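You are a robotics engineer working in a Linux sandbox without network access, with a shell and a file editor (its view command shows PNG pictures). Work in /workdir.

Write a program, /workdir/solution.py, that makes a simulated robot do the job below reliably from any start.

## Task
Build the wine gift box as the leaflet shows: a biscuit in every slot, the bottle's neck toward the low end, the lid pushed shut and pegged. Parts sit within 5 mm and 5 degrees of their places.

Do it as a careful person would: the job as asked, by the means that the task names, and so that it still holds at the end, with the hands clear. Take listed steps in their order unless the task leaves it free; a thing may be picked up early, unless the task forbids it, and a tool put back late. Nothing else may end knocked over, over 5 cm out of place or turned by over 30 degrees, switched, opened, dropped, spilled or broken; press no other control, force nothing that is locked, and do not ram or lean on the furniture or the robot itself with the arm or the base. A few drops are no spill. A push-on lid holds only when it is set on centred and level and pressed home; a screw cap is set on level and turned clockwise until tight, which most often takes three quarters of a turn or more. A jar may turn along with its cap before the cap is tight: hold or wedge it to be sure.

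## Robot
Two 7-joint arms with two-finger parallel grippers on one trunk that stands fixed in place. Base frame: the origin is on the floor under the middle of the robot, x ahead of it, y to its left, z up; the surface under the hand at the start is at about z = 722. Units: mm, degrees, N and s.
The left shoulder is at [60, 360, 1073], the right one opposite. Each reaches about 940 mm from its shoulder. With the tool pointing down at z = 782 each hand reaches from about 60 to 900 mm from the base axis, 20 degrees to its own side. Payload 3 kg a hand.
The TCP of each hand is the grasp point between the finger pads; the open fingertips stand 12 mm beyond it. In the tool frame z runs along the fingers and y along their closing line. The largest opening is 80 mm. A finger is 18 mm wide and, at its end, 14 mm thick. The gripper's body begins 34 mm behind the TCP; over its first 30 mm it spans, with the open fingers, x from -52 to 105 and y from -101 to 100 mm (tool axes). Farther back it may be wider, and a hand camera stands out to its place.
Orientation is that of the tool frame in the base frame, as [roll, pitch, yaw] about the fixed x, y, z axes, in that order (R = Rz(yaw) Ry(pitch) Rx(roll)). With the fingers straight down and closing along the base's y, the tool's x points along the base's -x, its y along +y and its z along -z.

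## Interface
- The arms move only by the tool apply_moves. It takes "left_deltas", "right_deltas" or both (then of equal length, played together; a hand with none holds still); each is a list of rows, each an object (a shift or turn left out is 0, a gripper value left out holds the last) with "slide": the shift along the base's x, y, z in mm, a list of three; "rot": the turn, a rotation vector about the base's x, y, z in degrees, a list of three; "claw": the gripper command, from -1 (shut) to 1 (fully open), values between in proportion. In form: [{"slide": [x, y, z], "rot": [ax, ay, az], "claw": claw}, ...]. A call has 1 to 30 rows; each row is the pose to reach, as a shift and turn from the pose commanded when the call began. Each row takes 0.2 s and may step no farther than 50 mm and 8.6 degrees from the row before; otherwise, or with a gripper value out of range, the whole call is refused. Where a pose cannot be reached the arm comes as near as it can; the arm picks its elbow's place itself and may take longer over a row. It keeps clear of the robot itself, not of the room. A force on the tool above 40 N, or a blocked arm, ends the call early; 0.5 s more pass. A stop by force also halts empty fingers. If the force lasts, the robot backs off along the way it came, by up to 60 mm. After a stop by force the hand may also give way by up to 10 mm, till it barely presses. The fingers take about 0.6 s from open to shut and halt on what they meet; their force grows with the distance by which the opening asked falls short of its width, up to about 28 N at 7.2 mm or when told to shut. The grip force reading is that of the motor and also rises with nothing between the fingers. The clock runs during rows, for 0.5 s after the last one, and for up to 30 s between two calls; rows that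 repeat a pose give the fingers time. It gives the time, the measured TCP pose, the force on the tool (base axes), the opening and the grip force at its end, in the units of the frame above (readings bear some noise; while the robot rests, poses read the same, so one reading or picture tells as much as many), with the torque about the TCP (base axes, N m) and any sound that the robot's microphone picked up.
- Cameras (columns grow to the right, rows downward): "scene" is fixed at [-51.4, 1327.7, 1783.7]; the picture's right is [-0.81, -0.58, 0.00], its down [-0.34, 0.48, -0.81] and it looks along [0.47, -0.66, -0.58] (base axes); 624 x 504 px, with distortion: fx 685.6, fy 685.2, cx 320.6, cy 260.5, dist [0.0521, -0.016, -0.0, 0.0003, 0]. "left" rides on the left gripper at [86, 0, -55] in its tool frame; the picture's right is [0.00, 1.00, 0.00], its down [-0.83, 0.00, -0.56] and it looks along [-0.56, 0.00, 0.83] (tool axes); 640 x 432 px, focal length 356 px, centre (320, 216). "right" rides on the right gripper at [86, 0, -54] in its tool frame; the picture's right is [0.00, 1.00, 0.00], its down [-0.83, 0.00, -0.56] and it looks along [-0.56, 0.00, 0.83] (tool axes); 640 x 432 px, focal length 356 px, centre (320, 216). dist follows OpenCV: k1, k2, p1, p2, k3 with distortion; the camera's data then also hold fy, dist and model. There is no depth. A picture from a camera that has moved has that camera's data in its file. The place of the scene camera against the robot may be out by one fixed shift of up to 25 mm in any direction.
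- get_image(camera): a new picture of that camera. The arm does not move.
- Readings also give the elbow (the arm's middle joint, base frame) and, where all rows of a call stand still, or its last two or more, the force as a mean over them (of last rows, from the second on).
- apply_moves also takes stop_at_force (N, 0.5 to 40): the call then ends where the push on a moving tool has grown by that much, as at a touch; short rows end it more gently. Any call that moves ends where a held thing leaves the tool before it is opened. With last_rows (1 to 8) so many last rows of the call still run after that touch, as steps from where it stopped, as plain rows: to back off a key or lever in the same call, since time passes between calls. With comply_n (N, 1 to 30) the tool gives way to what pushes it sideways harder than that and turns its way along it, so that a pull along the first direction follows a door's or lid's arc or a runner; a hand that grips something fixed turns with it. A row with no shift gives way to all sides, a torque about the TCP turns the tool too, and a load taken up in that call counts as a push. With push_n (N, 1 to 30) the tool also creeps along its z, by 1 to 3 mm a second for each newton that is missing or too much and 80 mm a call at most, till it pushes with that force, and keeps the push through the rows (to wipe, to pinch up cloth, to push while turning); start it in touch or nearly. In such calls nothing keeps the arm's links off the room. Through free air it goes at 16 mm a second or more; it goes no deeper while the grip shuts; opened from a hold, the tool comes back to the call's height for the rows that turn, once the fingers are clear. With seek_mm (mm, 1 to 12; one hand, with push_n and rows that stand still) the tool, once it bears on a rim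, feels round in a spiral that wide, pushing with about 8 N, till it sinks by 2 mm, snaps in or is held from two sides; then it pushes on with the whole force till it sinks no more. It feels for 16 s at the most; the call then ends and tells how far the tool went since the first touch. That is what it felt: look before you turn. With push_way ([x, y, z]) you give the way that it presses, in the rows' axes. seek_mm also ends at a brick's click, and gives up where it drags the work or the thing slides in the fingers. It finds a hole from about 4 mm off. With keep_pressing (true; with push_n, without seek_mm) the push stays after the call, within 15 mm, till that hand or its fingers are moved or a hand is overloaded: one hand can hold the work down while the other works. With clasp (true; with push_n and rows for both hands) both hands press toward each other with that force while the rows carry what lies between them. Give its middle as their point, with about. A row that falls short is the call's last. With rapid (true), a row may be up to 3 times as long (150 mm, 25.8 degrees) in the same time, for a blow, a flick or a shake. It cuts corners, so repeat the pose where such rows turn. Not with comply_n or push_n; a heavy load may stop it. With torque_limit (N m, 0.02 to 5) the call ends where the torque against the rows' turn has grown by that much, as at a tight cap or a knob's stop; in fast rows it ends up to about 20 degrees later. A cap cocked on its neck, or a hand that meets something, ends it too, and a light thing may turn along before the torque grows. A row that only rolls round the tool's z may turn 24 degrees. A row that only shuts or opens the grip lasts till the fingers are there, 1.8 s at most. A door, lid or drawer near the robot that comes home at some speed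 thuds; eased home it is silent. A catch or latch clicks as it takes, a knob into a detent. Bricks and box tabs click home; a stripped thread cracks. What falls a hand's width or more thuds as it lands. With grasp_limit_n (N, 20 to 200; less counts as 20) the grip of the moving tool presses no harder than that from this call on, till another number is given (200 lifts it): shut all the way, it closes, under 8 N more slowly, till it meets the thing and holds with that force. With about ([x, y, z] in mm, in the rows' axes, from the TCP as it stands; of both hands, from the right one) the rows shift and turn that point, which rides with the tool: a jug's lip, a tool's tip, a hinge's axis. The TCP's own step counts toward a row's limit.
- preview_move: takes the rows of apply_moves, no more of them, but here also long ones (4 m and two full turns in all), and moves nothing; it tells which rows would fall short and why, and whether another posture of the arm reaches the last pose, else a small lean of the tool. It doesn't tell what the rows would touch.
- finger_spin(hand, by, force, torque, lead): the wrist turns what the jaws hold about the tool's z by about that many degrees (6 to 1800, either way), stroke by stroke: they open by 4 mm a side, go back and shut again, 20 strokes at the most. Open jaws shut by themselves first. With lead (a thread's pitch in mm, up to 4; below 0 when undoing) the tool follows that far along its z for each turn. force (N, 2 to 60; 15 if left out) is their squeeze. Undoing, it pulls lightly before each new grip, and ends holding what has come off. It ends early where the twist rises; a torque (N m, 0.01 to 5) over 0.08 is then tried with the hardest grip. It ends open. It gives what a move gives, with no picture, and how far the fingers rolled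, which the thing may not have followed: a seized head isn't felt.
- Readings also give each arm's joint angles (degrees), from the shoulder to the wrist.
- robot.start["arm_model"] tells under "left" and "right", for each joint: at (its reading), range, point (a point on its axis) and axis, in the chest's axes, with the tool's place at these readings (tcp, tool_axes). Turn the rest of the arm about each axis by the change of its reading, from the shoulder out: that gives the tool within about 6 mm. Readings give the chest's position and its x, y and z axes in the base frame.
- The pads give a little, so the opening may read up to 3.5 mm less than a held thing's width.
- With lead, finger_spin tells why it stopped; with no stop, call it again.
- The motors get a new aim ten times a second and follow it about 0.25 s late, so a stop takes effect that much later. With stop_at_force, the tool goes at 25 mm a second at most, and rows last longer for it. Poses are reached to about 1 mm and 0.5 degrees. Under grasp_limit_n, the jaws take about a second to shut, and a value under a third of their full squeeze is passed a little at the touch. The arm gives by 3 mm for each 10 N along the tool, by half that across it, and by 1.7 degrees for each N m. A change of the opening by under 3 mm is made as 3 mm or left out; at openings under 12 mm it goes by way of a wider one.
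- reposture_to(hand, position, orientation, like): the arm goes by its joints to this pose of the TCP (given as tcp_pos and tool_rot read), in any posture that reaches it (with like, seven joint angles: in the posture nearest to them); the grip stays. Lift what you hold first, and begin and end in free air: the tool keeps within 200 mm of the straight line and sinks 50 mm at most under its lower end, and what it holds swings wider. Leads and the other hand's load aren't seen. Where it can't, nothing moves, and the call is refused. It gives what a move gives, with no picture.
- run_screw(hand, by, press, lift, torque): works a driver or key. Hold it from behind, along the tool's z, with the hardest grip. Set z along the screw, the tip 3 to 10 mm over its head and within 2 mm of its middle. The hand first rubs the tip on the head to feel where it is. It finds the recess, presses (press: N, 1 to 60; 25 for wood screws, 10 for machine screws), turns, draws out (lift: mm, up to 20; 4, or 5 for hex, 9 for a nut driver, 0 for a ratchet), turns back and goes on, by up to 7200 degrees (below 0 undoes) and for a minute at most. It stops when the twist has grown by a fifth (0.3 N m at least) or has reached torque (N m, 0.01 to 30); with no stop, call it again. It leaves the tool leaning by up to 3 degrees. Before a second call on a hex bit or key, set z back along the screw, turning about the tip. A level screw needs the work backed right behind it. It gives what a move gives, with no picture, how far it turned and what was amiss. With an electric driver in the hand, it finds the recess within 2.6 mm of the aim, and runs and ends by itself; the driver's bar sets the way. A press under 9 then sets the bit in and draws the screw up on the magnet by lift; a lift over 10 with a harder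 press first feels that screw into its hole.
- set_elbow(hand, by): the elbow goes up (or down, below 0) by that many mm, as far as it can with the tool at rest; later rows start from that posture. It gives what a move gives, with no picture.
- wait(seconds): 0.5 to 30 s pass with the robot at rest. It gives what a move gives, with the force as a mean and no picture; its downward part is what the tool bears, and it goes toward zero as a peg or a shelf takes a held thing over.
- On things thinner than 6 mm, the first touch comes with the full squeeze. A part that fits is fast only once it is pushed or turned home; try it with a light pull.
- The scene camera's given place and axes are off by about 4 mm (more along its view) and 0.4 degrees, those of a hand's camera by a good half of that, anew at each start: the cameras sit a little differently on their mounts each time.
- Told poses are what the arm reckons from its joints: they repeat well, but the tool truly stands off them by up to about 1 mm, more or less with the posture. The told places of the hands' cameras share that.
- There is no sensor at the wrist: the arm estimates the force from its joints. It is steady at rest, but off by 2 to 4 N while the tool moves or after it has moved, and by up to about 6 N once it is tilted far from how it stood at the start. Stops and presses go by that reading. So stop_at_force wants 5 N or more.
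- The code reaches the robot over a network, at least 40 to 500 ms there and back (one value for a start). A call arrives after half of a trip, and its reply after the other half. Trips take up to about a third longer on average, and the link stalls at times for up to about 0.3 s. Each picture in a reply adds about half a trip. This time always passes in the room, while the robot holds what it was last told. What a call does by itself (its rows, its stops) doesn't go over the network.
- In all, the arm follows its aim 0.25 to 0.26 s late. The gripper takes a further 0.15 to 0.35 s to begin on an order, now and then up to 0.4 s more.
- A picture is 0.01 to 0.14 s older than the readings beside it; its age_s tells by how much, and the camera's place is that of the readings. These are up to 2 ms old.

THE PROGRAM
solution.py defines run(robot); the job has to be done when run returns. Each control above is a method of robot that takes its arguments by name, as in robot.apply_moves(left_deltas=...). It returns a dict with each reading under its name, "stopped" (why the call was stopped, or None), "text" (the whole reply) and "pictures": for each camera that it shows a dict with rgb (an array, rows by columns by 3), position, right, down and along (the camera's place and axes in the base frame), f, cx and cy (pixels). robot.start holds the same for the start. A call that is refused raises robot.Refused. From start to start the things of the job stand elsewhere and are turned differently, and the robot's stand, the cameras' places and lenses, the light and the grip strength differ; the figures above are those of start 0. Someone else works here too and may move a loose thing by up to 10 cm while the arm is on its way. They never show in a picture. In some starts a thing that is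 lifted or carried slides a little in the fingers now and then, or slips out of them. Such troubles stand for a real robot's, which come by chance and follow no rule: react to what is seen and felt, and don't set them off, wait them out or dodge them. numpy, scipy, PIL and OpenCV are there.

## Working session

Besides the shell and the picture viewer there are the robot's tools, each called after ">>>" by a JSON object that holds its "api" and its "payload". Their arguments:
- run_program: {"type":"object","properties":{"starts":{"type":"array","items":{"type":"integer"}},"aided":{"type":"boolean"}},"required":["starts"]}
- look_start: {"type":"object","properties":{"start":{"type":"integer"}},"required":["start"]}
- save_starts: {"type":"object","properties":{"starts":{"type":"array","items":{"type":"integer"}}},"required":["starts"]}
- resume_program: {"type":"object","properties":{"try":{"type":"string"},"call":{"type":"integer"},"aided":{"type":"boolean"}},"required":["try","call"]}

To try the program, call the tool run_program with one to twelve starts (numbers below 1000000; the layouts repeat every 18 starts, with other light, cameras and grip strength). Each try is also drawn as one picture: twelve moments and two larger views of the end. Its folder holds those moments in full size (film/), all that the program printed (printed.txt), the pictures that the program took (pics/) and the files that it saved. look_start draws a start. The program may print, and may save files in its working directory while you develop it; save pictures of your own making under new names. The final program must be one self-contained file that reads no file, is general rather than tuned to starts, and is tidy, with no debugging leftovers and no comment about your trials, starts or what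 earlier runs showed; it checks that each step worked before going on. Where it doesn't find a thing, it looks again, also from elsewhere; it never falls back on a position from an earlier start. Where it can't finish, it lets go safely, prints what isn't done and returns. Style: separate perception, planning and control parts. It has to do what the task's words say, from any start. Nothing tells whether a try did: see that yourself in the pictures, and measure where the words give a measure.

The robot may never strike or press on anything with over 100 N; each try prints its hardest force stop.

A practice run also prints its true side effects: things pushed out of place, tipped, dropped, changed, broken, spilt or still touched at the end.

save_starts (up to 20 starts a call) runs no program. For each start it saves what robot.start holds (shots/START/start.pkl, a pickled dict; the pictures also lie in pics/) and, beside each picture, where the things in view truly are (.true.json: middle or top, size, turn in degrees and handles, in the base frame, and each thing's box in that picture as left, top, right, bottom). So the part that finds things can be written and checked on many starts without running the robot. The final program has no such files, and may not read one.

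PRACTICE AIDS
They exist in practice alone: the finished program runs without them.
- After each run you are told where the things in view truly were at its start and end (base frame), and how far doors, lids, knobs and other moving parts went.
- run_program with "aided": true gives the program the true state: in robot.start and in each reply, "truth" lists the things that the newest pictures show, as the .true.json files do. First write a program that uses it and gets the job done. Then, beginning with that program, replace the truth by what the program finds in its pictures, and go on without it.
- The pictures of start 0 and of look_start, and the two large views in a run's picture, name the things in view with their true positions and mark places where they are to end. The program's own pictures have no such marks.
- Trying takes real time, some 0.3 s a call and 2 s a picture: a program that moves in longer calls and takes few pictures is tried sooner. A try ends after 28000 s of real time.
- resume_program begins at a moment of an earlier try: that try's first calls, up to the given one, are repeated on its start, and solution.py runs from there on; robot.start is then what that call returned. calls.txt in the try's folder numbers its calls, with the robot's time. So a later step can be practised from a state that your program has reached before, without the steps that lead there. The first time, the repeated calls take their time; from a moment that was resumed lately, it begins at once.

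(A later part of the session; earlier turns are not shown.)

```bash
cd /workdir; cat src/c_vision.py src/d_plan.py
```

```text
# ======================================================================================
# Perception: fitting shapes to pictures
# ======================================================================================

PROFILE_STEP = 0.5


def camera_pose(picture):
    frame = np.eye(4)
    axes = np.array([picture["right"], picture["down"], picture["along"]], float).T
    frame[:3, :3] = Rotation.from_matrix(axes).as_matrix()
    frame[:3, 3] = picture["position"]
    return frame


class View:
    """A hand camera's picture, with the tool's pose, the camera's mount on it and the hands that block the sight."""

    def __init__(self, picture, tool, mount, hands):
        self.rgb = np.asarray(picture["rgb"], np.float32)
        self.focal = np.array([picture["f"], picture.get("fy", picture["f"])])
        self.centre = np.array([picture["cx"], picture["cy"]]) - 0.5
        self.lens = np.asarray(picture.get("dist", np.zeros(5)), float)
        self.tool, self.mount, self.hands = tool, mount, hands

    @property
    def camera(self):
        return self.tool @ self.mount

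    def project(self, points):
        local = place(inv(self.camera), points)
        flat = local[..., :2] / np.maximum(local[..., 2:], 1.0)
        square = np.minimum((flat ** 2).sum(-1, keepdims=True), 2.0)
        return flat * (1 + self.lens[0] * square + self.lens[1] * square ** 2) * self.focal + self.centre

    def ray(self, pixel):
        flat = (np.asarray(pixel, float) - self.centre) / self.focal
        square = flat @ flat
        flat = flat / (1 + self.lens[0] * square + self.lens[1] * square ** 2)
        return unit(self.camera[:3, :3] @ np.r_[flat, 1.0])

    def shows(self, points, border=3):
        pixels = self.project(points)
        ahead = place(inv(self.camera), points)[..., 2] > 15
        return ahead & ((pixels > border) & (pixels < np.array(self.rgb.shape[1::-1]) - border)).all(-1)

    def colours(self, pixels):
        grid = pixels.reshape(-1, pixels.shape[-2], 2).astype(np.float32)
        values = cv2.remap(self.rgb, grid, None, cv2.INTER_LINEAR, borderMode=cv2.BORDER_REPLICATE)
        return values.reshape(*pixels.shape[:-1], 3)

    def tinted(self):
        """The view with a picture of how brown things are, whatever light or shade they are in."""
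        view = copy(self)
        red, _, blue = np.moveaxis(cv2.GaussianBlur(self.rgb, (0, 0), 0.7) + 12, -1, 0)
        view.rgb = np.dstack([100 * red / blue] * 3)
        return view

    def hidden(self, points, bodies):
        """Which points lie behind a hand or one of these (shape, pose) bodies."""
        covered = np.zeros(len(points), bool)
        for shape, frame in [*bodies, *self.hands]:
            for own, low, high in shape.blocks:
                back = inv(frame @ own)
                eye = place(back, self.camera[:3, 3])
                sight = place(back, points) - eye + 1e-9
                near, far = (low + 0.3 - eye) / sight, (high - 0.3 - eye) / sight
                enters, leaves = np.minimum(near, far).max(1), np.maximum(near, far).min(1)
                covered |= (enters < leaves) & (enters < 1) & (enters > 0)
        return covered


class Probe:
    """How sharply a picture changes across each visible edge piece of a posed shape."""

    def __init__(self, view, shape, frame, others, spread):
        eye = place(inv(frame), view.camera[:3, 3])
        edges = shape.edges_from(eye)
        ends = place(frame, edges[:, :6].reshape(-1, 3))
        seen = view.shows(ends) & ~view.hidden(ends, [*others, (shape, frame)])
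        facing = (unit(eye - edges[:, :3]) * edges[:, 6:9]).sum(1) > 0.2
        long_enough = norm(np.diff(view.project(ends).reshape(-1, 2, 2), axis=1)[:, 0], axis=1) > 2
        edges = edges[seen.reshape(-1, 2).all(1) & facing & long_enough]
        self.view, self.count = view, len(edges)
        if not self.count:
            return
        self.points = (edges[:, :3] + edges[:, 3:6]) / 2
        self.pixels = view.project(place(frame, self.points))
        dots = view.project(place(frame, np.linspace(edges[:, :3], edges[:, 3:6], 11, axis=1)[:, 1:-1]))
        normals = unit(dots[:, -1] - dots[:, 0]) @ np.array([[0, 1], [-1, 0]])
        inward = view.project(place(frame, self.points + 0.2 * edges[:, 9:12])) - self.pixels
        self.normals = normals * np.sign((normals * inward).sum(1))[:, None]
        self.rates = np.stack([self.shift(frame @ nudge(0.01 * step)) / 0.01 for step in np.eye(6)], 1)
        self.reach = int(min(np.max(np.abs(self.rates) @ spread) + 5, 70))
        self.steps = np.arange(-self.reach, self.reach + 0.1, PROFILE_STEP)
        across = self.steps[None, None, :, None] * self.normals[:, None, None]
        colours = view.colours(dots[:, :, None] + across).mean(1)
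        slope = gaussian_filter1d(colours, 1.4, axis=1, order=1, mode="nearest") / PROFILE_STEP
        tone, grey = edges[:, 12:], slope.mean(2)
        change = np.hypot(grey, 1.5 * norm(slope - grey[..., None], axis=2))
        self.slope = np.where(tone == EITHER, change, np.maximum(tone * grey, 0))
        contrast = self.slope / (uniform_filter1d(colours.mean(2), 13, axis=1) + 25)
        self.strength = contrast ** 2 / (contrast ** 2 + 0.035 ** 2)

    def shift(self, frame):
        """How far each piece moves across itself in the picture when the shape takes this pose."""
        return ((self.view.project(place(frame, self.points)) - self.pixels) * self.normals).sum(1)

    def peaks(self):
        inner = self.slope[:, 1:-1]
        tops = (inner >= self.slope[:, :-2]) & (inner > self.slope[:, 2:])
        return np.pad(tops, ((0, 0), (1, 1))) * self.strength

    def scores(self, steps, cell):
        """The edge strength that the shape gathers after each of these small steps."""
        peaks = self.peaks()
        widths = np.round(norm(self.rates * cell, axis=1) / 2 / PROFILE_STEP).astype(int)
        total = np.zeros(len(steps), np.float32)
        for row, rate, width in zip(peaks, self.rates, widths):
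            row = gaussian_filter1d(maximum_filter1d(row, 2 * width + 3), 1.0)
            total += np.interp(steps @ rate, self.steps, row, left=0, right=0)
        return total

    def nearest(self, window):
        """For each piece the place of the best edge within the window, and that edge's strength."""
        worth = self.peaks() * np.exp(-0.5 * (self.steps / (0.7 * window)) ** 2) * (np.abs(self.steps) <= window)
        rows, best = np.arange(self.count), np.clip(worth.argmax(1), 1, len(self.steps) - 2)
        before, top, after = (self.slope[rows, best + k] for k in (-1, 0, 1))
        fraction = np.clip(0.5 * (before - after) / np.minimum(before - 2 * top + after, -1e-6), -1, 1)
        return self.steps[best] + fraction * PROFILE_STEP, self.strength[rows, best] * (worth.max(1) > 0)


@dataclass
class Fit:
    frame: np.ndarray
    visible: int = 0
    matched: float = 0.0
    doubt: np.ndarray = None
    marks: tuple = ()

    @property
    def support(self):
        """The share of the visible edge pieces that the picture bears out."""
        return self.matched / max(self.visible, 1)

    def good(self, support=0.5, pieces=8):
        return bool(self.support >= support and self.matched >= pieces)


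def merit(fit):
    return fit.matched * fit.support


def probes_of(views, shape, frame, others, spread):
    probes = [Probe(view, shape, frame, others, spread) for view in views]
    return [probe for probe in probes if probe.count]


def best_step(probes, spread, cells=40000):
    """Searches the poses within the spread, first coarsely and then finely, for the best edge score."""
    rates = np.percentile(np.abs(np.concatenate([probe.rates for probe in probes])), 90, axis=0)
    best, extent = np.zeros(6), np.array(spread, float)
    for _ in range(2):
        grain = 0.7
        while np.prod(2 * np.round(extent * rates / grain) + 1) > cells:
            grain *= 1.15
        halves = np.round(extent * rates / grain).astype(int)
        cell = np.where(halves > 0, extent / np.maximum(halves, 1), 0)
        axes = [middle + size * np.arange(-half, half + 1) for middle, size, half in zip(best, cell, halves)]
        steps = np.stack(np.meshgrid(*axes, indexing="ij"), -1).reshape(-1, 6)
        score = sum(probe.scores(steps, cell) for probe in probes)
        score = score - 0.02 * score.max() * ((steps / (spread + 1e-6)) ** 2).sum(1)
        best = steps[score.argmax()]
        if grain < 1:
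            break
        extent = np.minimum(extent, 2 * grain / (rates + 1e-6))
    return best


def fit_shape(views, shape, guess, spread, others=(), pivot=np.eye(4)):
    """Finds a shape's pose near a guess; spread bounds the shift and turn about the pivot, in its axes."""
    spread = np.array(spread, float)
    shape = Group([(shape, np.eye(4))], pivot)
    guess = guess @ pivot
    probes = probes_of(views, shape, guess, others, spread)
    if not probes:
        return Fit(guess @ inv(pivot), doubt=spread)
    frame = guess @ nudge(best_step(probes, spread))
    prior = np.diag(1 / (0.5 * spread + 1e-4) ** 2)
    for window in (3.0, 2.0, 1.5, 1.5):
        probes = probes_of(views, shape, frame, others, np.zeros(6))
        if not probes:
            return Fit(guess @ inv(pivot), doubt=spread)
        found = [probe.nearest(window) for probe in probes]
        misses, strengths = (np.concatenate(part) for part in zip(*found))
        rates = np.concatenate([probe.rates for probe in probes])
        step = np.zeros(6)
        for _ in range(6):
            left = misses - rates @ step
            weights = strengths / (1 + (left / (0.3 * window)) ** 2) ** 2 / 0.6 ** 2
            information = rates.T @ (weights[:, None] * rates) + prior
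            step = np.linalg.solve(information, rates.T @ (weights * misses) - prior @ offset(guess, frame))
        frame = frame @ nudge(step)
    marks = [(probe.view, place(pivot, probe.points), probe.pixels + miss[:, None] * probe.normals,
              probe.normals, strength) for probe, (miss, strength) in zip(probes, found)]
    matched = (np.minimum(2 * strengths, 1) * (np.abs(left) < 1.0)).sum()
    return Fit(frame @ inv(pivot), len(misses), matched, np.sqrt(np.diag(inv(information))), marks)


def calibrate(mount, fits):
    """The camera's mount, and the pose of a level thing, that best explain its edges as seen from many sides."""
    frame = levelled(fits[0].frame)

    def unpack(values):
        return mount @ nudge(values[:6]), frame @ pose(*values[6:9], yaw=values[9])

    def misses(values):
        trial, thing = unpack(values)
        errors = [values[:3] / 10, values[3:6] / 2]
        for view, points, pixels, normals, strengths in (mark for fit in fits for mark in fit.marks):
            view.mount = trial
            errors.append(((view.project(place(thing, points)) - pixels) * normals).sum(1) * strengths)
        return np.concatenate(errors)

    return unpack(least_squares(misses, np.zeros(10), loss="soft_l1", f_scale=0.5).x)


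def centred_on_fingers(view, gap):
    """The camera's mount, shifted sideways so that the fingers are where the picture shows them."""
    view = copy(view)
    view.hands = []
    fits = [fit_shape([view], pad_shape(way * (gap / 2 + 9.8)), view.tool, (0, 4, 0, 0, 0, 0)) for way in (-1, 1)]
    shift = np.mean([offset(view.tool, fit.frame)[1] for fit in fits])
    log("   fingers", np.array([(offset(view.tool, fit.frame)[1], fit.matched) for fit in fits]).ravel())  #D
    return pose(y=-shift) @ view.mount if all(fit.good(0.7, 3) for fit in fits) else view.mount


# ======================================================================================
# Perception: searching far and wide
# ======================================================================================

DIRECTIONS = 16


def edge_maps(view, xs, ys, z):
    """For each direction, how clearly a picture brightens that way on a level plane."""
    fine = [np.linspace(axis[0], axis[-1], 2 * len(axis) - 1) for axis in (xs, ys)]
    points = np.stack([*np.meshgrid(*fine, indexing="ij"), np.full((len(fine[0]), len(fine[1])), z)], -1)
    shade = gaussian_filter(np.log(view.colours(view.project(points)).mean(-1) + 25), 0.8)
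    along_x, along_y = np.gradient(shade)
    square = along_x ** 2 + along_y ** 2
    strength = view.shows(points, 8) * square / (square + 0.04 ** 2)
    angle = np.degrees(np.arctan2(along_y, along_x))
    layers = (strength * (np.abs(wrapped(angle - 360 * k / DIRECTIONS)) < 20) for k in range(DIRECTIONS))
    return np.array([cv2.dilate(layer.astype(np.float32), np.ones((3, 3)))[::2, ::2] for layer in layers])


def edge_ways(edges, sight):
    """The direction that leads across each edge into its face, as seen along the sight on a level plane."""
    along, inward = (vectors[:, :2] - np.outer(vectors[:, 2], sight[:2] / sight[2])
                     for vectors in (edges[:, 3:6] - edges[:, :3], edges[:, 9:12]))
    across = along @ np.array([[0, 1], [-1, 0]])
    across *= np.where((across * inward).sum(1) < 0, -1, 1)[:, None]
    return np.round(np.arctan2(across[:, 1], across[:, 0]) * DIRECTIONS / (2 * np.pi)).astype(int)


def candidates(views, shape, middle, radius, cell, count, tops_only=False):
    """The level poses round a point and as high as it, at any heading, where the shape's flatter edges fit best."""
    edges = shape.edges_from(1000 * Z)
    edges = edges[edges[:, 8] > 0.75 if tops_only else np.abs(unit(edges[:, 3:6] - edges[:, :3])[:, 2]) < 0.65]
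    edges = edges[::len(edges) // 110 + 1]
    levels = 2 * np.round((edges[:, 2] + edges[:, 5]) / 4)
    extent = norm(edges[:, :2] + edges[:, 3:5], axis=1).max() / 2
    inner, border = int(radius / cell), int(extent / cell) + 2
    xs, ys = (centre + cell * np.arange(-inner - border, inner + border + 1) for centre in middle[:2])
    maps = [{level: edge_maps(view, xs, ys, middle[2] + level) for level in set(levels)} for view in views]
    size, found = 2 * inner + 1, []
    for yaw in np.arange(0, 360, min(6.0, np.degrees(1.3 * cell / extent))):
        turned = place(pose(yaw=yaw), edges[:, :12].reshape(-1, 3)).reshape(-1, 12)
        cells = border + np.round((turned[:, :2] + turned[:, 3:5]) / 2 / cell).astype(int)
        score = np.zeros((size, size), np.float32)
        for view, layers in zip(views, maps):
            sight = unit(middle - view.camera[:3, 3])
            pieces = zip(cells, edge_ways(turned, sight), levels, edges[:, 12])
            for (i, j), way, level, tone in compress(pieces, turned[:, 6:9] @ sight < -0.2):
                bright, dark = (layers[level][(way + turn) % DIRECTIONS, i:i + size, j:j + size]
                                for turn in (0, DIRECTIONS // 2))
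                score += bright if tone == BRIGHT else dark if tone == DARK else np.maximum(bright, dark)
        tops = np.argwhere((score == maximum_filter(score, 9)) & (score > 0.6 * score.max()))
        found += sorted((score[i, j], xs[border + i], ys[border + j], yaw) for i, j in tops)[-20:]
< truncated lines 291-399 >
...WS[0] < tool_yaw(tool) < WRIST_YAWS[1]


def leaned(grip, lean):
    """A grip turned about the pads, with the fingertips no lower than before."""
    rise = 5 * np.cos(np.radians(lean)) + 9 * abs(np.sin(np.radians(lean))) - 5
    return moved(grip @ pose(z=7, pitch=lean) @ pose(z=-7), rise * Z)


def viewpoint(mount, target, bearing, elevation, distance):
    """The tool's pose from which its camera looks along the bearing and down at a point."""
    tool = tool_pose(yaw=bearing, lean=elevation - 61)
    sight = pose(pitch=elevation, yaw=bearing)[:3, 0]
    return moved(tool, target - distance * sight - (tool @ mount)[:3, 3])


def headroom(points, bodies, margin):
    """How high the points are over the table and over all that stands under them, or within the margin of that."""
    room = points[:, 2].min() - TABLE_Z
    for shape, frame in bodies:
        local = place(inv(frame), points)
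        for _, low, high in shape.blocks:
            over = ((local[:, :2] > low[:2] - margin) & (local[:, :2] < high[:2] + margin)).all(1)
            if over.any():
                room = min(room, local[over, 2].min() - high[2])
    return room


def is_free(arm, tool, hull, bodies, margin):
    """Whether the arm reaches a pose in which the hull, given in the tool's frame, touches nothing."""
    return within_reach(arm, tool) and headroom(place(tool, hull), bodies, margin) > 0.8


def crossing(start, goal):
    """Poses from one to the other that keep the wrist within its range."""
    if abs(tool_yaw(goal) - tool_yaw(start)) < 150:
        return [start, goal]
    return [start, tool_pose(*(start[:3, 3] + goal[:3, 3]) / 2, (tool_yaw(start) + tool_yaw(goal)) / 2), goal]


def route(hull, start, goal, bodies, clearance):
    """Poses that lead up, across and down, so that the hull, given in the tool's frame, passes over all bodies."""
    across = crossing(at_height(start, 0), at_height(goal, 0))
    height = 0.0
    for first, last in zip(across, across[1:]):
        step = difference(first, last)
        for share in np.linspace(0, 1, 2 + int(norm(step[:3]) / 16 + norm(step[3:]) / 5)):
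            height = max(height, clearance - headroom(place(moved(first, share * step), hull), bodies, 10.0))
    path = [start, *crossing(*(at_height(end, max(height, end[2, 3])) for end in (start, goal))), goal]
    return [frame for last, frame in zip(path, path[1:]) if norm(difference(last, frame)) > 0.01] or [goal]


@dataclass(eq=False)
class Place:
    """Where a part is put. It meets a rim or slot at each gate, a height over its final one."""
    base: object                # the part that it is put on
    frame: np.ndarray
    gates: tuple = ()
    release: float = 0.0        # the height at which the hand can go no deeper and lets go
    watched: bool = True        # by the other hand's camera, too
    snug: float = 0.0           # the shift across the part that takes up its play
    tolerance: float = 4.0


@dataclass
class Stance:
    """One way for a part to rest, and how it then looks and is taken."""
    shape: Shape
    grip: np.ndarray = None     # the tool's pose, in the part's frame
    width: float = 0.0          # between the fingers
    turns: tuple = (0,)         # the turns about z that leave it the same
    upright: np.ndarray = None  # of a fallen part, the frame that it has when it stands


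@dataclass(eq=False)
class Part:
    name: str
    home: np.ndarray            # its holder, in the board's frame
    stances: list               # standing, and fallen over if it can be stood up again
    seat: Place = None
    clearance: float = 28.0     # kept under it while it is carried
    pace: float = 65.0          # slow enough for it to stay upright if it should slip out
    easing: float = 10.0        # how far the fingers open to let it go
    frame: np.ndarray = None    # where it is thought to be
    fallen: bool = False
    seated: bool = False

    stance = property(lambda self: self.stances[self.fallen])
    shape = property(lambda self: self.stance.shape)
    width = property(lambda self: self.stance.width)
    opening = property(lambda self: min(self.width + (14 if self.width < 12 else 22), 80))
    letting_go = property(lambda self: self.width + self.easing)

    def alike(self, frame, other):
        """The pose that the part could as well be said to have, and that is turned least from the other."""
        frames = (frame @ pose(yaw=turn) for turn in self.stance.turns)
        return min(frames, key=lambda one: norm(offset(other, one)[3:]))


class Kit:
    """The parts, in the leaflet's order, and what is known of them."""

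    def __init__(self):
        both = (0, 180)
        self.board = Part("board", pose(), [Stance(BOARD)])
        self.bottom = box = Part("bottom", pose(75, 0, BOTTOM_THICKNESS, yaw=-90), [Stance(BOTTOM, turns=both)])
        slots = [(SIDE_SLOT_X, SIDE_Y, 180), (END_X, 0, 90), (SIDE_SLOT_X, -SIDE_Y, 0),
                 (-SIDE_SLOT_X, SIDE_Y, 180), (-END_X, 0, 90), (-SIDE_SLOT_X, -SIDE_Y, 180)]
        stances = [Stance(BISCUIT, tool_pose(z=15), 4, both),
                   Stance(FALLEN_BISCUIT, tool_pose(z=11.3), 56, both, pose(pitch=-90) @ pose(yaw=90))]
        self.biscuits = [
            Part(f"biscuit {k + 1}", pose(-50, 34 * k - 55, 15.2), stances,
                 Place(box, pose(x, y, -1, yaw=yaw), (SLOT_DEPTH,), watched=False), clearance=9, pace=45)
            for k, (x, y, yaw) in enumerate(slots)]
        self.sides = [
            Part(name, pose(0, home), [Stance(SIDE, tool_pose(0, -1.25, 80), 17.5)],
                 Place(box, seat, (BISCUIT_Z,), snug=-1.1, tolerance=7), clearance=38)
            for name, home, seat in (("far side", 250.3, pose(0, SIDE_Y, yaw=180)),
                                     ("near side", 195.3, pose(0, -SIDE_Y)))]
        self.ends = [
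            Part(name, pose(75 * way, 308), [Stance(shape, tool_pose(z=height), 15, both)],
                 Place(box, pose(END_X * way, yaw=90), (RIM_Z, BISCUIT_Z)))
            for name, shape, way, height in (("tall end", TALL_END, -1, 84), ("low end", LOW_END, 1, 68))]
        self.yokes = [
            Part(name, pose(75 * way, 365), [Stance(shape, tool_pose(x, 0, height), 9, both)],
                 Place(box, pose(YOKE_X * way, yaw=90), (RIM_Z, RIM_Z - EAR_Z), LOWEST_IN_BOX - height))
            for name, shape, way, x, height in (("body yoke", BODY_YOKE, -1, -33, 41),
                                                ("neck yoke", NECK_YOKE, 1, -28, 57))]
        self.bottle = Part("bottle", pose(0, -215, 35), [Stance(BOTTLE, tool_pose(-42, 0, 8), 57)],
                           Place(box, pose(1.5, 0, 40.4), (78,), 34), easing=2.5)
        self.lid = Part("lid", pose(0, -335, 14), [Stance(LID, tool_pose(66, 0, 21), 18)],
                        Place(box, pose(LID_X, 0, GROOVE_Z[0])))
        stances = [Stance(PEG, tool_pose(z=31), 15.8, (0, -30, 30, -60, 60, -90, 90, -120, -150, 180)),
                   Stance(FALLEN_PEG, tool_pose(z=5.6), 15.8, upright=pose(PEG_HEAD, pitch=-90))]
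        self.peg = Part("peg", pose(*PEG_HOLE, RACK_HEIGHT - PIN_LENGTH), stances,
                        Place(box, pose(END_X, 0, GROOVE_Z[0] + 6 - PIN_LENGTH, yaw=90), (PIN_LENGTH,)), clearance=14)
        self.peg_holder = Place(self.board, self.peg.home, (PIN_LENGTH,), watched=False)
        self.lid_started = Place(box, pose(HALF_LENGTH + LID_HALF_LENGTH - LID_STARTED, 0, GROOVE_Z[0]), tolerance=25)
        self.order = [*self.biscuits, *self.sides, *self.ends, *self.yokes, self.bottle, self.lid, self.peg]
        self.parts = [self.board, self.bottom, *self.order]

    def as_delivered(self):
        """The board with all parts in their holders, as one shape."""
        return Group([(part.shape, part.home) for part in self.parts if part is not self.peg], np.eye(4))

    def lay_out(self, board):
        for part in self.parts[:-1]:
            part.frame = board @ part.home

    def joined(self, base):
        """A part and all that is seated on it."""
        return [base] + [part for part in self.order if part.seated and part.seat.base is base]

    def assembly(self, base, firm=False):
        """A part with all that is seated on it as one shape, and the bodies that are left.

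        The firm shape of the box leaves out all that can creep along it.
        """
        members = [base, *self.ends, *self.sides] if firm else self.joined(base)
        shapes = [part.shape.lengthwise() if firm and part in self.sides else part.shape for part in members]
        return Group(zip(shapes, (part.frame for part in members)), base.frame), self.bodies(*members)

    def relocate(self, base, frame):
        change = frame @ inv(base.frame)
        for part in self.joined(base):
            part.frame = change @ part.frame

    def bodies(self, *without):
        return [(part.shape, part.frame) for part in self.parts if part not in without and part.frame is not None]

    def surfaces(self):
        """The heights of the table, the board, and the rack and bottom on it."""
        board = self.board.frame[2, 3]
        return board - BOARD_THICKNESS, board, board + (RACK_HEIGHT + BOTTOM_THICKNESS) / 2

    def resting_poses(self, views, whole, shape, middle, others):
        """The likely poses round a point of a whole that rests on this shape, on a surface or on the low holders."""
        return [guess for z in self.surfaces()
                for guess in candidates(views, whole, np.r_[middle[:2], z + shape.foot], 140, 2.5, 20)
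                if -4 < headroom(place(guess, shape.hull()), others, -2.5) < 20]

    def walls(self, x, z):
        """The points of the far and the near side's inner faces at this place along the box, in the box's frame."""
        return [place(inv(self.bottom.frame) @ side.frame, (x * side.seat.frame[0, 0], 7.5, z)) for side in self.sides]

    def target(self, part, where, rise=0.0):
        """The part's pose at a height over its place; between the sides it is centred on them as they stand."""
        frame = moved(where.frame, rise * Z)
        if where is part.seat and part in (*self.ends, *self.yokes):
            far, near = self.walls(frame[0, 3], np.clip(rise + EAR_Z, 0, RIM_Z))
            frame[1, 3] = (far[1] + near[1]) / 2
            if part in self.yokes:
                frame = pose((far[0] + near[0]) / 2, *frame[1:3, 3], yaw=np.degrees(np.arctan2(*(far - near)[1::-1])))
        return where.base.frame @ frame

    def misfit(self, part, where):
        """The shift and turn by which a part is off its place."""
        goal = self.target(part, where)
        return offset(goal, part.alike(part.frame, goal))

    def in_place(self, part, where):
        shift, turn = np.split(self.misfit(part, where), 2)
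        return norm(shift) < where.tolerance and norm(turn[:2] if part is self.peg else turn) < 4.5

    def heights(self, part, where):
        """How high over its place each end of the part's foot is."""
        reach = min(part.shape.hull()[:, 0].max(), SIDE_SLOT_X)
        return place(inv(self.target(part, where)) @ part.frame, [reach * X, -reach * X])[:, 2]

    def settle(self, part, where):
        """Notes that a part is in its place. Once seated, only a side has room to stand elsewhere along the box."""
        part.seated = where is part.seat
        free = (part in self.sides, 0, 0, 0, 0, 0) if part.seated else (1, 1, 0, 0, 0, 1)
        part.frame = self.target(part, where) @ nudge(self.misfit(part, where) * free)

    def flush(self, way):
        """Notes that the sides, with the yokes in them, stand out no longer at the tall end (-1) or the low end (1)."""
        for side, wall in zip(self.sides, self.walls(0, 0)):
            side.frame = moved(side.frame, -way * max(way * wall[0], 0) * self.bottom.frame[:3, 0])
        for yoke in self.yokes:
            if yoke.seated:
                self.settle(yoke, yoke.seat)

    def shelf(self, part, resting):
        """Where a part that was taken from a resting pose is set down for the time being."""
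        frame = inv(self.board.frame) @ resting
        if part in (*self.sides, *self.ends, *self.yokes):
            y = 480 if part is self.sides[1] else 550
            frame = pose(-45, y, -BOARD_THICKNESS, yaw=180 * round(heading(frame) / 180))
        elif part is self.peg:
            frame = pose(-130, 10, part.shape.foot, yaw=heading(frame))
        return Place(self.board, frame, watched=False, tolerance=15)

    def perches(self, part):
        """Places on top of the sides where a fallen part can be stood up: only so high can the hand lie level."""
        height = RIM_Z + part.stances[0].shape.foot
        return [Place(side, pose(x, -1, height, yaw=yaw) @ inv(part.stance.upright), watched=False)
                for side, x, yaw in product(self.sides, (-40, 40, -125, 125), (0, 90, 180, 270))]

    def grips(self, arm, part, places):
        """The grips with which the hand touches nothing else, here or at one of the places, the best first.

        Each comes with its place and with the part's pose, named so that the grip is the same at the place.
        The last ones are shallower, or leave it to the sense of touch whether there is room.
        """
        taking, leaving = hand_shape(part.opening).hull(), hand_shape(part.letting_go).hull()
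        bodies, turns, margin = self.bodies(part), part.stance.turns, -0.5 if part is self.bottle else 1.5
        flips = (0, 180) if len(turns) == 1 else (0,)
        for back, slack, lean, turn, flip in product((0, 5, 10), (0, 3), LEANS, turns, flips):
            grip = leaned(part.stance.grip @ pose(yaw=flip), lean) @ pose(z=-back)
            if is_free(arm, moved(part.frame @ pose(yaw=turn) @ grip, slack * Z), taking, bodies, 1.5):
                for where, spin in product(places, turns):
                    goal = moved(where.base.frame @ where.frame, (where.release + slack) * Z)
                    if is_free(arm, goal @ pose(yaw=spin) @ grip, leaving, bodies, margin):
                        yield where, part.frame @ pose(yaw=turn - spin), pose(yaw=spin) @ grip

    def peg_in_the_way(self):
        """Whether the peg stands so near the bottom that it hinders the work or is shut in by the finished box."""
        finished = deepcopy(self)
        finished.bottom.frame = moved(self.bottom.frame, self.pull())
        finished.parts = [finished.board, *finished.sides, finished.peg]
        for side in finished.sides:
            side.frame = finished.target(side, side.seat)
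        beside = np.abs(place(inv(self.bottom.frame), self.peg.frame[:3, 3])[:2]) - (HALF_LENGTH, HALF_WIDTH)
        return beside.max() < 50 or not any(finished.grips("left", finished.peg, [finished.peg.seat]))

    def pull(self):
        """The shift that brings the bottom up to the biscuit rack, where the arm reaches all its slots."""
        return self.board.frame[:3, 0] * (52.5 - place(inv(self.board.frame), self.bottom.frame[:3, 3])[0])
```

```bash
cd /workdir; sed -n 285,370p src/c_vision.py; sed -n 1,40p src/d_plan.py; cat src/e_hand.py
```

```text
            for (i, j), way, level, tone in compress(pieces, turned[:, 6:9] @ sight < -0.2):
                bright, dark = (layers[level][(way + turn) % DIRECTIONS, i:i + size, j:j + size]
                                for turn in (0, DIRECTIONS // 2))
                score += bright if tone == BRIGHT else dark if tone == DARK else np.maximum(bright, dark)
        tops = np.argwhere((score == maximum_filter(score, 9)) & (score > 0.6 * score.max()))
        found += sorted((score[i, j], xs[border + i], ys[border + j], yaw) for i, j in tops)[-20:]
    chosen = []
    for _, x, y, yaw in sorted(found, reverse=True):
        if len(chosen) < count and all(np.hypot(x - u, y - v) > 3 * cell or abs(wrapped(yaw - w)) > 15
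                                       for u, v, w in chosen):
            chosen.append((x, y, yaw))
    return [pose(x, y, middle[2], yaw=yaw) for x, y, yaw in chosen]


def best_fit(views, shape, guesses, spread, others=(), pivot=np.eye(4)):
    fits = [fit_shape(views, shape, guess, spread, others, pivot) for guess in guesses]
    return max(fits, key=merit, default=Fit(np.eye(4)))


def track(views, shape, guess, spread, wider, wide_spread, others=(), pivot=np.eye(4)):
    """Fits a shape close to the guess, unless a search round the wider guesses explains the pictures clearly better."""
    close = fit_shape(views, shape, guess, spread, others, pivot)
    if close.good(0.8):
        return close
    wide = best_fit(views, shape, wider, wide_spread, others, pivot)
    return wide if merit(wide) > 1.25 * merit(close) + 2 and wide.support > close.support + 0.1 else close


def patches(view, mask, z, areas, longest):
    """The pose at this height, along its length, of each patch of a mask that has a fitting size, and its pixels."""
    count, labels = cv2.connectedComponents(mask.astype(np.uint8))
    eye = view.camera[:3, 3]
    for patch in (labels == label for label in range(1, count)):
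        pixels = np.argwhere(patch)[:, ::-1]
        middle = pixels.mean(0)
        rays = np.array([view.ray(middle + step) for step in (0, np.linalg.svd(pixels - middle, False)[2][0])])
        spot, ahead = eye + rays * (z - eye[2]) / np.minimum(rays[:, 2:], -1e-3)
        scale = norm(spot - eye) * (rays[0] @ view.camera[:3, 2]) ** 1.5 / view.focal[0]
        if areas[0] < len(pixels) * scale ** 2 < areas[1] and np.ptp(pixels, axis=0).max() * scale < longest:
            if norm(spot - eye) < 600:
                yield pose(*spot, yaw=np.degrees(np.arctan2(*(ahead - spot)[1::-1]))), patch


def brown_spots(view, heights, known):
    """The poses at these heights of the picture's brown spots of about a biscuit's size, but for the known biscuits."""
    tint = view.tinted().rgb[..., 0].copy()
    for frame in known:
        if view.shows(frame[:3, 3], -40):
            outline = cv2.convexHull(view.project(place(frame, BISCUIT.edges[:, :3])).astype(np.int32))
            cv2.fillConvexPoly(tint, outline, 0)
            cv2.polylines(tint, [outline], True, 0, 3)
    masks = (binary_opening(tint > level, np.ones((3, 3))) for level in (145, 162, 180))
    return [spot for mask in masks for z in heights for spot, _ in patches(view, mask, z, (150, 1300), 75)]


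def red_spots(view, z):
    """The points at this height behind the picture's orange-red spots of about the peg's size."""
    red, green, blue = np.moveaxis(cv2.GaussianBlur(view.rgb, (0, 0), 1.0) + 4, -1, 0)
    mask = (red > 1.45 * green) & (red > green + 25) & (red - green > 0.74 * (red - blue))
    return [spot[:3, 3] for spot, patch in patches(view, mask, z, (80, 800), 60)
            if np.median((red / green)[patch]) < 3.3]


def biscuit_fits(views, middle, surfaces, known, others):
    """The best fits of a standing and of a lying biscuit to the brown spots round a point."""
    def spots(shape, yaw):
        return [spot @ pose(yaw=yaw) for view in views for spot in brown_spots(view, np.add(surfaces, shape.foot), known)
                if norm(spot[:2, 3] - middle[:2]) < 130]

    both = [*views, *(view.tinted() for view in views)]
    return (best_fit(both, BISCUIT, spots(BISCUIT, 0), (8, 6, 7, 3, 2, 12), others),
            best_fit(both, FALLEN_BISCUIT, spots(FALLEN_BISCUIT, 90), (5, 5, 3, 3, 3, 12), others))


def peg_fits(views, middle, surfaces, others):
    """The best fits of a standing and of a lying peg to the red spots round a point."""
    def heads(height):
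        return [spot for z in surfaces for view in views for spot in red_spots(view, z + height)
                if norm(spot[:2] - middle[:2]) < 60]

    standing = [pose(*(spot - PEG_HEAD * Z)) for spot in heads(PEG_HEAD)]
    lying = [pose(*spot, yaw=yaw) for spot in heads(FALLEN_PEG.foot) for yaw in range(0, 360, 30)]
    return (best_fit(views, PEG, standing, (5, 5, 4, 0, 0, 0), others),
            best_fit(views, FALLEN_PEG, lying, (5, 5, 2, 0, 0, 18), others))


# ======================================================================================
# Planning: the kit, where each part belongs, and how a hand gets there
# ======================================================================================

TABLE_Z = 722.0
DOWN = pose(roll=180, yaw=180)
WRIST_YAWS = (-190.0, 100.0)
LEANS = (0, -12, 12, -25, 25, -33, 33, 42)
SHOULDERS = {"left": np.array([60.0, 360.0, 1073.0]), "right": np.array([60.0, -360.0, 1073.0])}
ARM_LENGTH, WRIST_BEHIND, WRIST_ASIDE = 713.0, 207.0, 88.0
LOWEST_IN_BOX = 59.5            # the tool's height when the hand's body is just over the rim
LID_X, LID_STARTED = 7.7, 118.0     # its place when shut, and how deep the right hand feeds it


def tool_pose(x=0.0, y=0.0, z=0.0, yaw=0.0, lean=0.0):
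    """Fingers down; at yaw 0 the camera is on the robot's side, and a positive lean raises it."""
    return pose(x, y, z, pitch=lean, yaw=yaw) @ DOWN


def tool_yaw(tool):
    """The tool's yaw, counted round the middle of the wrist's range."""
    return wrapped(heading(tool @ pose(yaw=90)) - 90 - np.mean(WRIST_YAWS)) + np.mean(WRIST_YAWS)


def within_reach(arm, tool):
    """Whether the wrist is near enough to the shoulder, and within its range of turning."""
    shoulder = place(inv(tool), SHOULDERS[arm])
    stretch = np.hypot(shoulder[2] + WRIST_BEHIND, norm(shoulder[:2]) - WRIST_ASIDE)
    return stretch < ARM_LENGTH and WRIST_YAWS[0] < tool_yaw(tool) < WRIST_YAWS[1]


def leaned(grip, lean):
    """A grip turned about the pads, with the fingertips no lower than before."""
    rise = 5 * np.cos(np.radians(lean)) + 9 * abs(np.sin(np.radians(lean))) - 5
    return moved(grip @ pose(z=7, pitch=lean) @ pose(z=-7), rise * Z)


def viewpoint(mount, target, bearing, elevation, distance):
    """The tool's pose from which its camera looks along the bearing and down at a point."""
    tool = tool_pose(yaw=bearing, lean=elevation - 61)
# ======================================================================================
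# Control: one hand
# ======================================================================================

ROW_TIME, ROWS_PER_CALL = 0.2, 30
LAG_NOISE = np.array([0.8, 0.8, 1.2, 0.25, 0.25, 0.25])
ALONG_PADS = np.array([1, 0, 1, 0, 1, 0])       # the shifts and the turn that a part can make between the pads


class Trouble(Exception):
    """The job cannot go on."""


class Mishap(Trouble):
    """A step went wrong in a way that another try may mend."""


class Hand:
    """Moves one hand. It keeps the pose that it has commanded, tool, and the one that the arm reports, actual."""

    def __init__(self, robot, name):
        self.robot, self.name = robot, name
        self.load = None            # the part in the fingers
        self.hold = np.eye(4)       # its pose in the tool's frame
        self.taken_from = None      # its pose before that
        self.reading = robot.start
        self.tool = self.actual
        self.mount = inv(self.tool) @ camera_pose(robot.start["pictures"][name])

    def note(self, reply):
        self.reading = {**self.reading, **reply}
        if self.load:
            self.load.frame = self.actual @ self.hold

    @property
    def actual(self):
        return pose(*self.reading[self.name + "_tcp_pos"], *self.reading[self.name + "_tool_rot"])

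    @property
    def eased(self):
        """The commanded pose, shifted as far as the hand is held off it."""
        lag = difference(self.tool, self.actual)[:3]
        return moved(self.tool, lag - np.clip(lag, -0.6, 0.6))

    @property
    def gap(self):
        return self.reading[self.name + "_finger_gap"]

    def hull(self, gap=0.0):
        """Points on the hand and on its load, in the tool's frame."""
        points = hand_shape(max(gap, self.gap)).hull()
        return np.r_[points, place(self.hold, self.load.shape.hull())] if self.load else points

    def rows(self, frames):
        rows, turn = [], np.zeros(3)
        for frame in frames:
            shift, rot = np.split(difference(self.tool, frame), 2)
            turn = min((rot, rot - 360 * unit(rot)), key=lambda option: norm(option - turn))
            rows.append({"slide": shift.tolist(), "rot": turn.tolist()})
        return rows

    def reaches(self, goals):
        """Whether the arm can follow these poses, with a little to spare."""
        rows = self.rows([moved(goal, 4 * X) for goal in goals])
        return "fall short" not in self.robot.preview_move(**{self.name + "_deltas": rows})["text"]

    def play(self, frames, gap=None, **options):
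        """Runs one call through these poses; returns whether the hand got to the last."""
        rows = self.rows(frames)
        if gap is not None:
            rows[0]["claw"] = float(np.clip(gap / 40 - 1, -1, 1))
        self.note(self.robot.apply_moves(**{self.name + "_deltas": rows}, **options))
        text, step = self.reading["text"], difference(self.tool, frames[-1])
        arrived = not self.reading["stopped"] and "out of reach" not in text
        if arrived:
            self.tool = frames[-1]
        elif "row's line" in text and norm(step[3:]) < 0.5:
            way = unit(step[:3])
            self.tool = moved(self.tool, way * (difference(self.tool, self.actual)[:3] @ way))
        else:
            self.tool = self.actual
        trace(self, rows, options)  #D
        if self.load and self.gap < max(0.4 * self.load.width, self.load.width - 6):
            part, self.load = self.load, None
            part.frame = levelled(part.frame)
            raise Mishap(f"the {part.name} slipped out of the fingers")
        return arrived

    def follow(self, goals, speed=200.0, turn=40.0, rest=0, gap=None, **options):
        """Moves through the poses on straight lines; returns whether the hand got to the last."""
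        path = [self.tool]
        for goal in goals:
            start = path[-1]
            step = difference(start, goal)
            count = int(np.ceil(max(norm(step[:3]) / speed, norm(step[3:]) / turn, 1e-3) / ROW_TIME))
            paces = np.r_[0.3, 0.7, np.ones(count - 2), 0.7, 0.3] if count > 2 else np.ones(count)
            path += [moved(start, share * step) for share in np.cumsum(paces) / paces.sum()]
        path += path[-1:] * rest
        return all(self.play(path[first:first + ROWS_PER_CALL], gap if first == 1 else None, **options)
                   for first in range(1, len(path), ROWS_PER_CALL))

    def move(self, *goals, **options):
        """Moves through free air."""
        if not self.follow(goals, **options):
            raise Mishap(f"the {self.name} hand was stopped: {self.reading['stopped'] or 'out of reach'}")
        lag = difference(self.tool, self.actual)
        self.tool = moved(self.tool, lag - np.clip(lag, -LAG_NOISE, LAG_NOISE))

    def rise(self, height, speed=70.0):
        self.move(moved(self.tool, height * Z), speed=speed, rest=1)

    def touch(self, goal, speed, force, via=()):
        """Moves slowly till the force is met; returns how far the hand stays short of the goal."""
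        way = unit(difference(self.tool, goal)[:3])
        self.follow([*via, goal], speed=speed, turn=8.0, stop_at_force=force)
        return difference(self.actual, goal)[:3] @ way

    def steer(self, point, goal):
        """Shifts the hand till, by the readings, a point that rides with the tool is at the goal."""
        for _ in range(4):
            miss = goal - place(self.actual, point)
            if norm(miss) < 0.45:
                break
            self.move(moved(self.tool, miss), speed=20, rest=2)

    def open(self, gap):
        self.load = None
        self.play([self.tool], gap)

    def close_on(self, part, grip):
        """Shuts the fingers, which centre a part between their pads; returns whether they hold it."""
        any(self.play([self.tool], 0.0) for _ in range(3))
        self.play([self.tool] * 2)
        if -3.6 <= self.gap - part.width <= 1.5 and self.gap > 0.45 * part.width:
            self.load, self.taken_from = part, part.frame
            self.hold = nudge(offset(self.actual, part.frame @ grip) * ALONG_PADS) @ inv(grip)
        return self.load is part

    def picture(self):
        self.note(self.robot.get_image(camera=self.name))
        return self.reading["pictures"][self.name]
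```

```bash
cd /workdir; cat src/f_eyes.py
```

```text
# ======================================================================================
# Control: both arms, and looking with their cameras
# ======================================================================================

RESTS = {"left": tool_pose(480, 420, 1000), "right": tool_pose(480, -300, 1000, yaw=30)}
OVERVIEWS = [tool_pose(x, y, 1030, lean=12) for x, y in ((640, 450), (640, 30), (640, 240), (590, -110), (640, 680))]
MOUTH_VIEWS = [tool_pose(55, 0, 140, 0, -10), tool_pose(90, -50, 140, 90, -10)]     # in the box's frame
END_VIEWS = [tool_pose(114, 0, 135, 180), tool_pose(150, -10, 135, 125)]
CALIBRATION_VIEWS = [(0, 70, 230), (0, 56, 170), (0, 35, 200), (45, 60, 190), (85, 60, 190), (85, 80, 200),
                     (-45, 60, 190), (-90, 40, 200), (-90, 65, 190), (-150, 75, 220)]


class Arms:
    """Moves the hands over the kit and keeps what is known of the kit up to date."""

    def __init__(self, robot):
        self.left, self.right = Hand(robot, "left"), Hand(robot, "right")
        self.kit = Kit()

    def path(self, hand, start, goal, gap=0.0):
        clearance = hand.load.clearance if hand.load else 14.0
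        return route(hand.hull(gap), start, goal, self.kit.bodies(hand.load), clearance)

    def travel(self, hand, goal, gap=None):
        pace = dict(speed=hand.load.pace, turn=25) if hand.load else {}
        hand.move(*self.path(hand, hand.tool, goal, gap or 0.0), gap=gap, rest=2, **pace)

    def retire(self, hand):
        if norm(difference(hand.tool, RESTS[hand.name])) > 10:
            self.travel(hand, RESTS[hand.name])

    def face(self, hand, target, bearing, elevation, distance):
        """Turns a camera on a point; returns whether the arm reaches so far."""
        goal = viewpoint(hand.mount, target, bearing, elevation, distance)
        goal = moved(goal, Z * max(0, 15 - headroom(place(goal, hand.hull(80)), self.kit.bodies(hand.load), 10)))
        if not (within_reach(hand.name, goal) and hand.reaches(self.path(hand, hand.tool, goal))):
            return False
        self.travel(hand, goal, gap=None if hand.load else 80)
        return True

    def look(self, hand):
        picture = hand.picture()
        keep(self, hand, picture)  #D
        hands = [(hand_shape(each.gap, margin=2), each.actual) for each in (self.left, self.right)]
        return View(picture, hand.actual, hand.mount, hands)

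    def look_round(self, target, distance):
        """Pictures of a point by the left camera, from one side after another."""
        bearing = np.degrees(np.arctan2(*(target - SHOULDERS["left"])[1::-1]))
        for turn, elevations in ((0, (65, 45)), (50, (60, 45)), (-50, (60, 45)), (90, (75,)), (-90, (75,))):
            if any(self.face(self.left, target, bearing + turn, elevation, distance) for elevation in elevations):
                yield self.look(self.left)

    def survey(self):
        """Finds the board, the bottom and the peg, and calibrates the left camera on the bottom."""
        kit, hand = self.kit, self.left
        self.retire(self.right)
        views, delivered = [], kit.as_delivered()
        for goal in OVERVIEWS:
            hand.move(at_height(hand.tool, max(hand.tool[2, 3], 1000)), goal, rest=2)
            views.append(self.look(hand))
            if len(views) > 1:
                middle = np.array([650, 150, TABLE_Z + BOARD_THICKNESS])
                guesses = candidates(views, delivered, middle, 400, 5, 2, tops_only=True)
                fit = best_fit(views, delivered, guesses, (10, 10, 10, 0, 0, 2))
                show("kit", fit)  #D
                if fit.good(0.45, 200):
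                    break
        else:
            raise Trouble("the parts board was not found")
        kit.lay_out(fit.frame)
        if not self.refit(kit.bottom, views, (8, 8, 6, 0, 0, 3)):
            self.find(kit.bottom)
        views += self.calibrate()
        for view in views:
            view.mount = hand.mount
        bottom = kit.bottom.frame
        kit.lay_out(fit_shape(views, delivered, fit.frame, (10, 10, 10, 0, 0, 1)).frame)
        kit.bottom.frame = bottom
        log("board", v6(kit.board.frame), "bottom", v6(bottom), "mount", v6(hand.mount))  #D
        self.find_peg(views)
        self.calibrate_right()

    def calibrate(self):
        bottom, hand = self.kit.bottom, self.left
        middle = bottom.frame[:3, 3] - 20 * X
        views = [self.look(hand) for angles in CALIBRATION_VIEWS if self.face(hand, middle, *angles)]
        for spread in ((10, 10, 10, 0.6, 0.6, 2), (2, 2, 2, 0.3, 0.3, 0.5)):
            fits = [fit_shape([view], BOTTOM, bottom.frame, spread, self.kit.bodies(bottom)) for view in views]
            fits = [fit for fit in fits if fit.good(0.6, 30)]
            if len(fits) < 5:
                raise Trouble("the bottom was not seen well enough")
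            hand.mount, bottom.frame = calibrate(hand.mount, fits)
            for view in views:
                view.mount = hand.mount
        for fit in fits: show("cal", fit, bottom.frame)  #D
        return views

    def calibrate_right(self):
        """Finds the right camera's mount from a picture of the bottom."""
        hand, bottom = self.right, self.kit.bottom
        self.retire(self.left)
        for bearing, elevation in ((55, 45), (35, 55), (75, 45)):
            if self.face(hand, bottom.frame[:3, 3], bearing, elevation, 260):
                view = self.look(hand)
                if self.register(view, bottom, 10):
                    hand.mount = view.mount
                    return self.retire(hand)
        raise Trouble("the right camera does not see the bottom")

    def refit(self, part, views, spread, support=0.45, firm=False):
        """Fits a part, with all that is seated on it, near where it is thought to be; returns whether it is there."""
        whole, others = self.kit.assembly(part, firm)
        fit = fit_shape(views, whole, part.frame, spread, others)
        show(part.name, fit, part.frame); truth(part.name.split()[-1])  #D
        if fit.good(support):
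            self.kit.relocate(part, fit.frame)
        return fit.good(support)

    def recognise(self, base, view):
        """Fits the bottom or the board to one view, farther off as well if it is not seen clearly near by."""
        near, far = (5, 5, 1.5, 0, 0, 2), (25, 25, 1.5, 0, 0, 6)
        return any(self.refit(base, [view], *terms) for terms in ((near, 0.6), (far, 0.6), (near, 0.45)))

    def refit_sides(self, views, along=3.0):
        for side in self.kit.sides:
            self.refit(side, views, (along, 1, 0.5, 1.5, 0.2, 0.5))

    def register(self, view, base, spread, firm=False):
        """Corrects a view's camera so that it sees the base where that is thought to be."""
        whole, others = self.kit.assembly(base, firm)
        fit = fit_shape([view], whole, base.frame, (spread, spread, spread, 0.6, 0.6, 0.6), others)
        show("register", fit, base.frame)  #D
        if fit.good(0.4, 25):
            view.mount = inv(view.tool) @ base.frame @ inv(fit.frame) @ view.camera
        return fit.good(0.4, 25)

    def search(self, views, part, middle, hints):
        """For each of a part's stances its best fit round a point, or at one of the hinted poses."""
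        kit = self.kit
        whole, others = kit.assembly(part)
        if part in kit.biscuits:
            surfaces = [*kit.surfaces(), *(hint[2, 3] - BISCUIT.foot for hint in hints)]
            known = [other.frame for other in kit.biscuits if other is not part]
            return biscuit_fits(views, middle, surfaces, known, others)
        resting = kit.resting_poses(views, whole, part.shape, middle, others)
        leaning = [hint @ pose(roll=roll) for hint in hints for roll in (0, -11, 11)]
        return [max(best_fit(views, whole, resting, (4, 4, 4, 3, 2, 4), others),
                    best_fit(views, whole, leaning, (6, 6, 4, 6, 3, 3), others), key=merit)]

    def find(self, part, hints=()):
        """Looks for a part that is not where it was thought to be: round there, and then round each hinted pose."""
        kit, hints = self.kit, [part.frame, *hints]
        self.retire(self.right)
        if part is kit.peg:
            return self.find_peg([], hints)
        part.fallen = False
        for middle in (hint[:3, 3] for hint in hints):
            views = []
            for view in self.look_round(np.r_[middle[:2], kit.surfaces()[2]], 290):
                views.append(view)
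                fits = self.search(views, part, middle, hints) if len(views) > 1 else [Fit(part.frame)]
                for fit in fits * (len(views) > 1): show("find " + part.name, fit)  #D
                if len(views) > 1: truth(part.name.split()[-1])  #D
                fit = max(fits, key=merit)
                if fit.good(0.6, 16) or fit.good(0.35 if part is kit.bottom else 0.5, 150):
                    part.fallen = fit is not fits[0]
                    return kit.relocate(part, part.alike(fit.frame, part.frame))
        raise Trouble(f"the {part.name} was not found")

    def red_places(self, views):
        """The points where these views, and then new overviews, show something of the peg's colour."""
        kit, hand = self.kit, self.left
        for goal in [None, *OVERVIEWS]:
            if goal is not None:
                self.travel(hand, goal, gap=80)
                views = [self.look(hand)]
            spots = [spot for view in views for spot in red_spots(view, kit.board.frame[2, 3] + PEG_HEAD)
                     if not view.hidden(spot[None], [(BOTTLE, kit.bottle.frame)])[0]]
            while spots:
                spot = max(spots, key=lambda one: sum(norm(one - other) < 20 for other in spots))
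                yield np.median([other for other in spots if norm(spot - other) < 20], axis=0)
                spots = [other for other in spots if norm(spot - other) >= 20]

    def find_peg(self, views, hints=()):
        """Looks for the peg under each hinted pose and then wherever its colour shows; measures it from near by."""
        kit, peg = self.kit, self.kit.peg
        others, points = kit.bodies(peg), [hint[:3, 3] for hint in hints]
        under = [point - headroom(point[None], others, 0) * Z for point in points]
        surfaces = [*kit.surfaces(), *(point[2] for point in (*points, *under))]
        for middle in chain(under, self.red_places(views)):
            standing, lying = peg_fits(list(islice(self.look_round(middle, 170), 2)), middle, surfaces, others)
            show("peg", standing); show("peg lying", lying); truth("peg")  #D
            fit = max(standing, lying, key=merit)
            if fit.good(0.55, 12):
                peg.frame, peg.fallen = fit.frame, fit is lying
                return
        raise Trouble("the peg was not found")

    def see_box(self, tools):
        """Measures the box and its sides from these poses of the left hand, in the box's frame; returns the views."""
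        kit, hand = self.kit, self.left
        goals, views = [kit.bottom.frame @ tool for tool in tools], []
        for goal in sorted(goals, key=lambda tool: norm(difference(hand.tool, tool))):
            self.travel(hand, goal, gap=80)
            views.append(self.look(hand))
        if not self.refit(kit.bottom, views, (6, 5, 1.5, 0, 0, 2), firm=True):
            self.find(kit.bottom)
        views = [view for view in views if self.register(view, kit.bottom, 2, firm=True)]
        self.refit_sides(views, along=6)
        return views

    def see_lid(self):
        """Measures the lid at the mouth of its grooves, or part of the way in."""
        kit, lid = self.kit, self.kit.lid
        views, tilted = self.see_box(MOUTH_VIEWS), [lid.frame @ pose(pitch=pitch) for pitch in (0, -4, 4, -8)]
        fit = track(views, LID, lid.frame, (5, 5, 5, 1, 1.5, 1.5), tilted, (12, 6, 10, 1, 3, 2), kit.bodies(lid),
                    pose(-LID_HALF_LENGTH, 0, 6))
        show("lid", fit, lid.frame); truth("lid"); log("   lid in box", offset(kit.target(lid, lid.seat), fit.frame))  #D
        if not fit.good(0.45):
            raise Mishap("the lid is not seen")
        lid.frame = fit.frame

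    def see_shut_lid(self):
        """Measures how far the lid stands out over the low end."""
        kit, lid = self.kit, self.kit.lid
        views = self.see_box(END_VIEWS)
        lid.frame = kit.target(lid, lid.seat) @ pose(kit.misfit(lid, lid.seat)[0])
        if not self.refit(lid, views, (20, 1.5, 0.3, 0, 0, 0.4), 0.35):
            self.see_lid()
        log("   lid in box", offset(kit.target(lid, lid.seat), lid.frame))  #D

    def brace(self, way):
        """Sets the open left fingers against the sides at the tall end (-1) or the low end (1), and pushes them flush."""
        kit, hand = self.kit, self.left
        flush = kit.bottom.frame @ tool_pose(way * (HALF_LENGTH + 9.3), 0, 72, 90 + 90 * way)
        beside = flush @ pose(12)
        self.travel(hand, moved(beside, 40 * Z), gap=80)
        if hand.touch(beside, 25, 12) < 3 and hand.touch(flush, 12, 12) < 1.5:
            kit.flush(way)

    def unbrace(self):
        self.left.move(self.left.tool @ pose(6), moved(self.left.tool @ pose(6), 45 * Z), speed=50)
```

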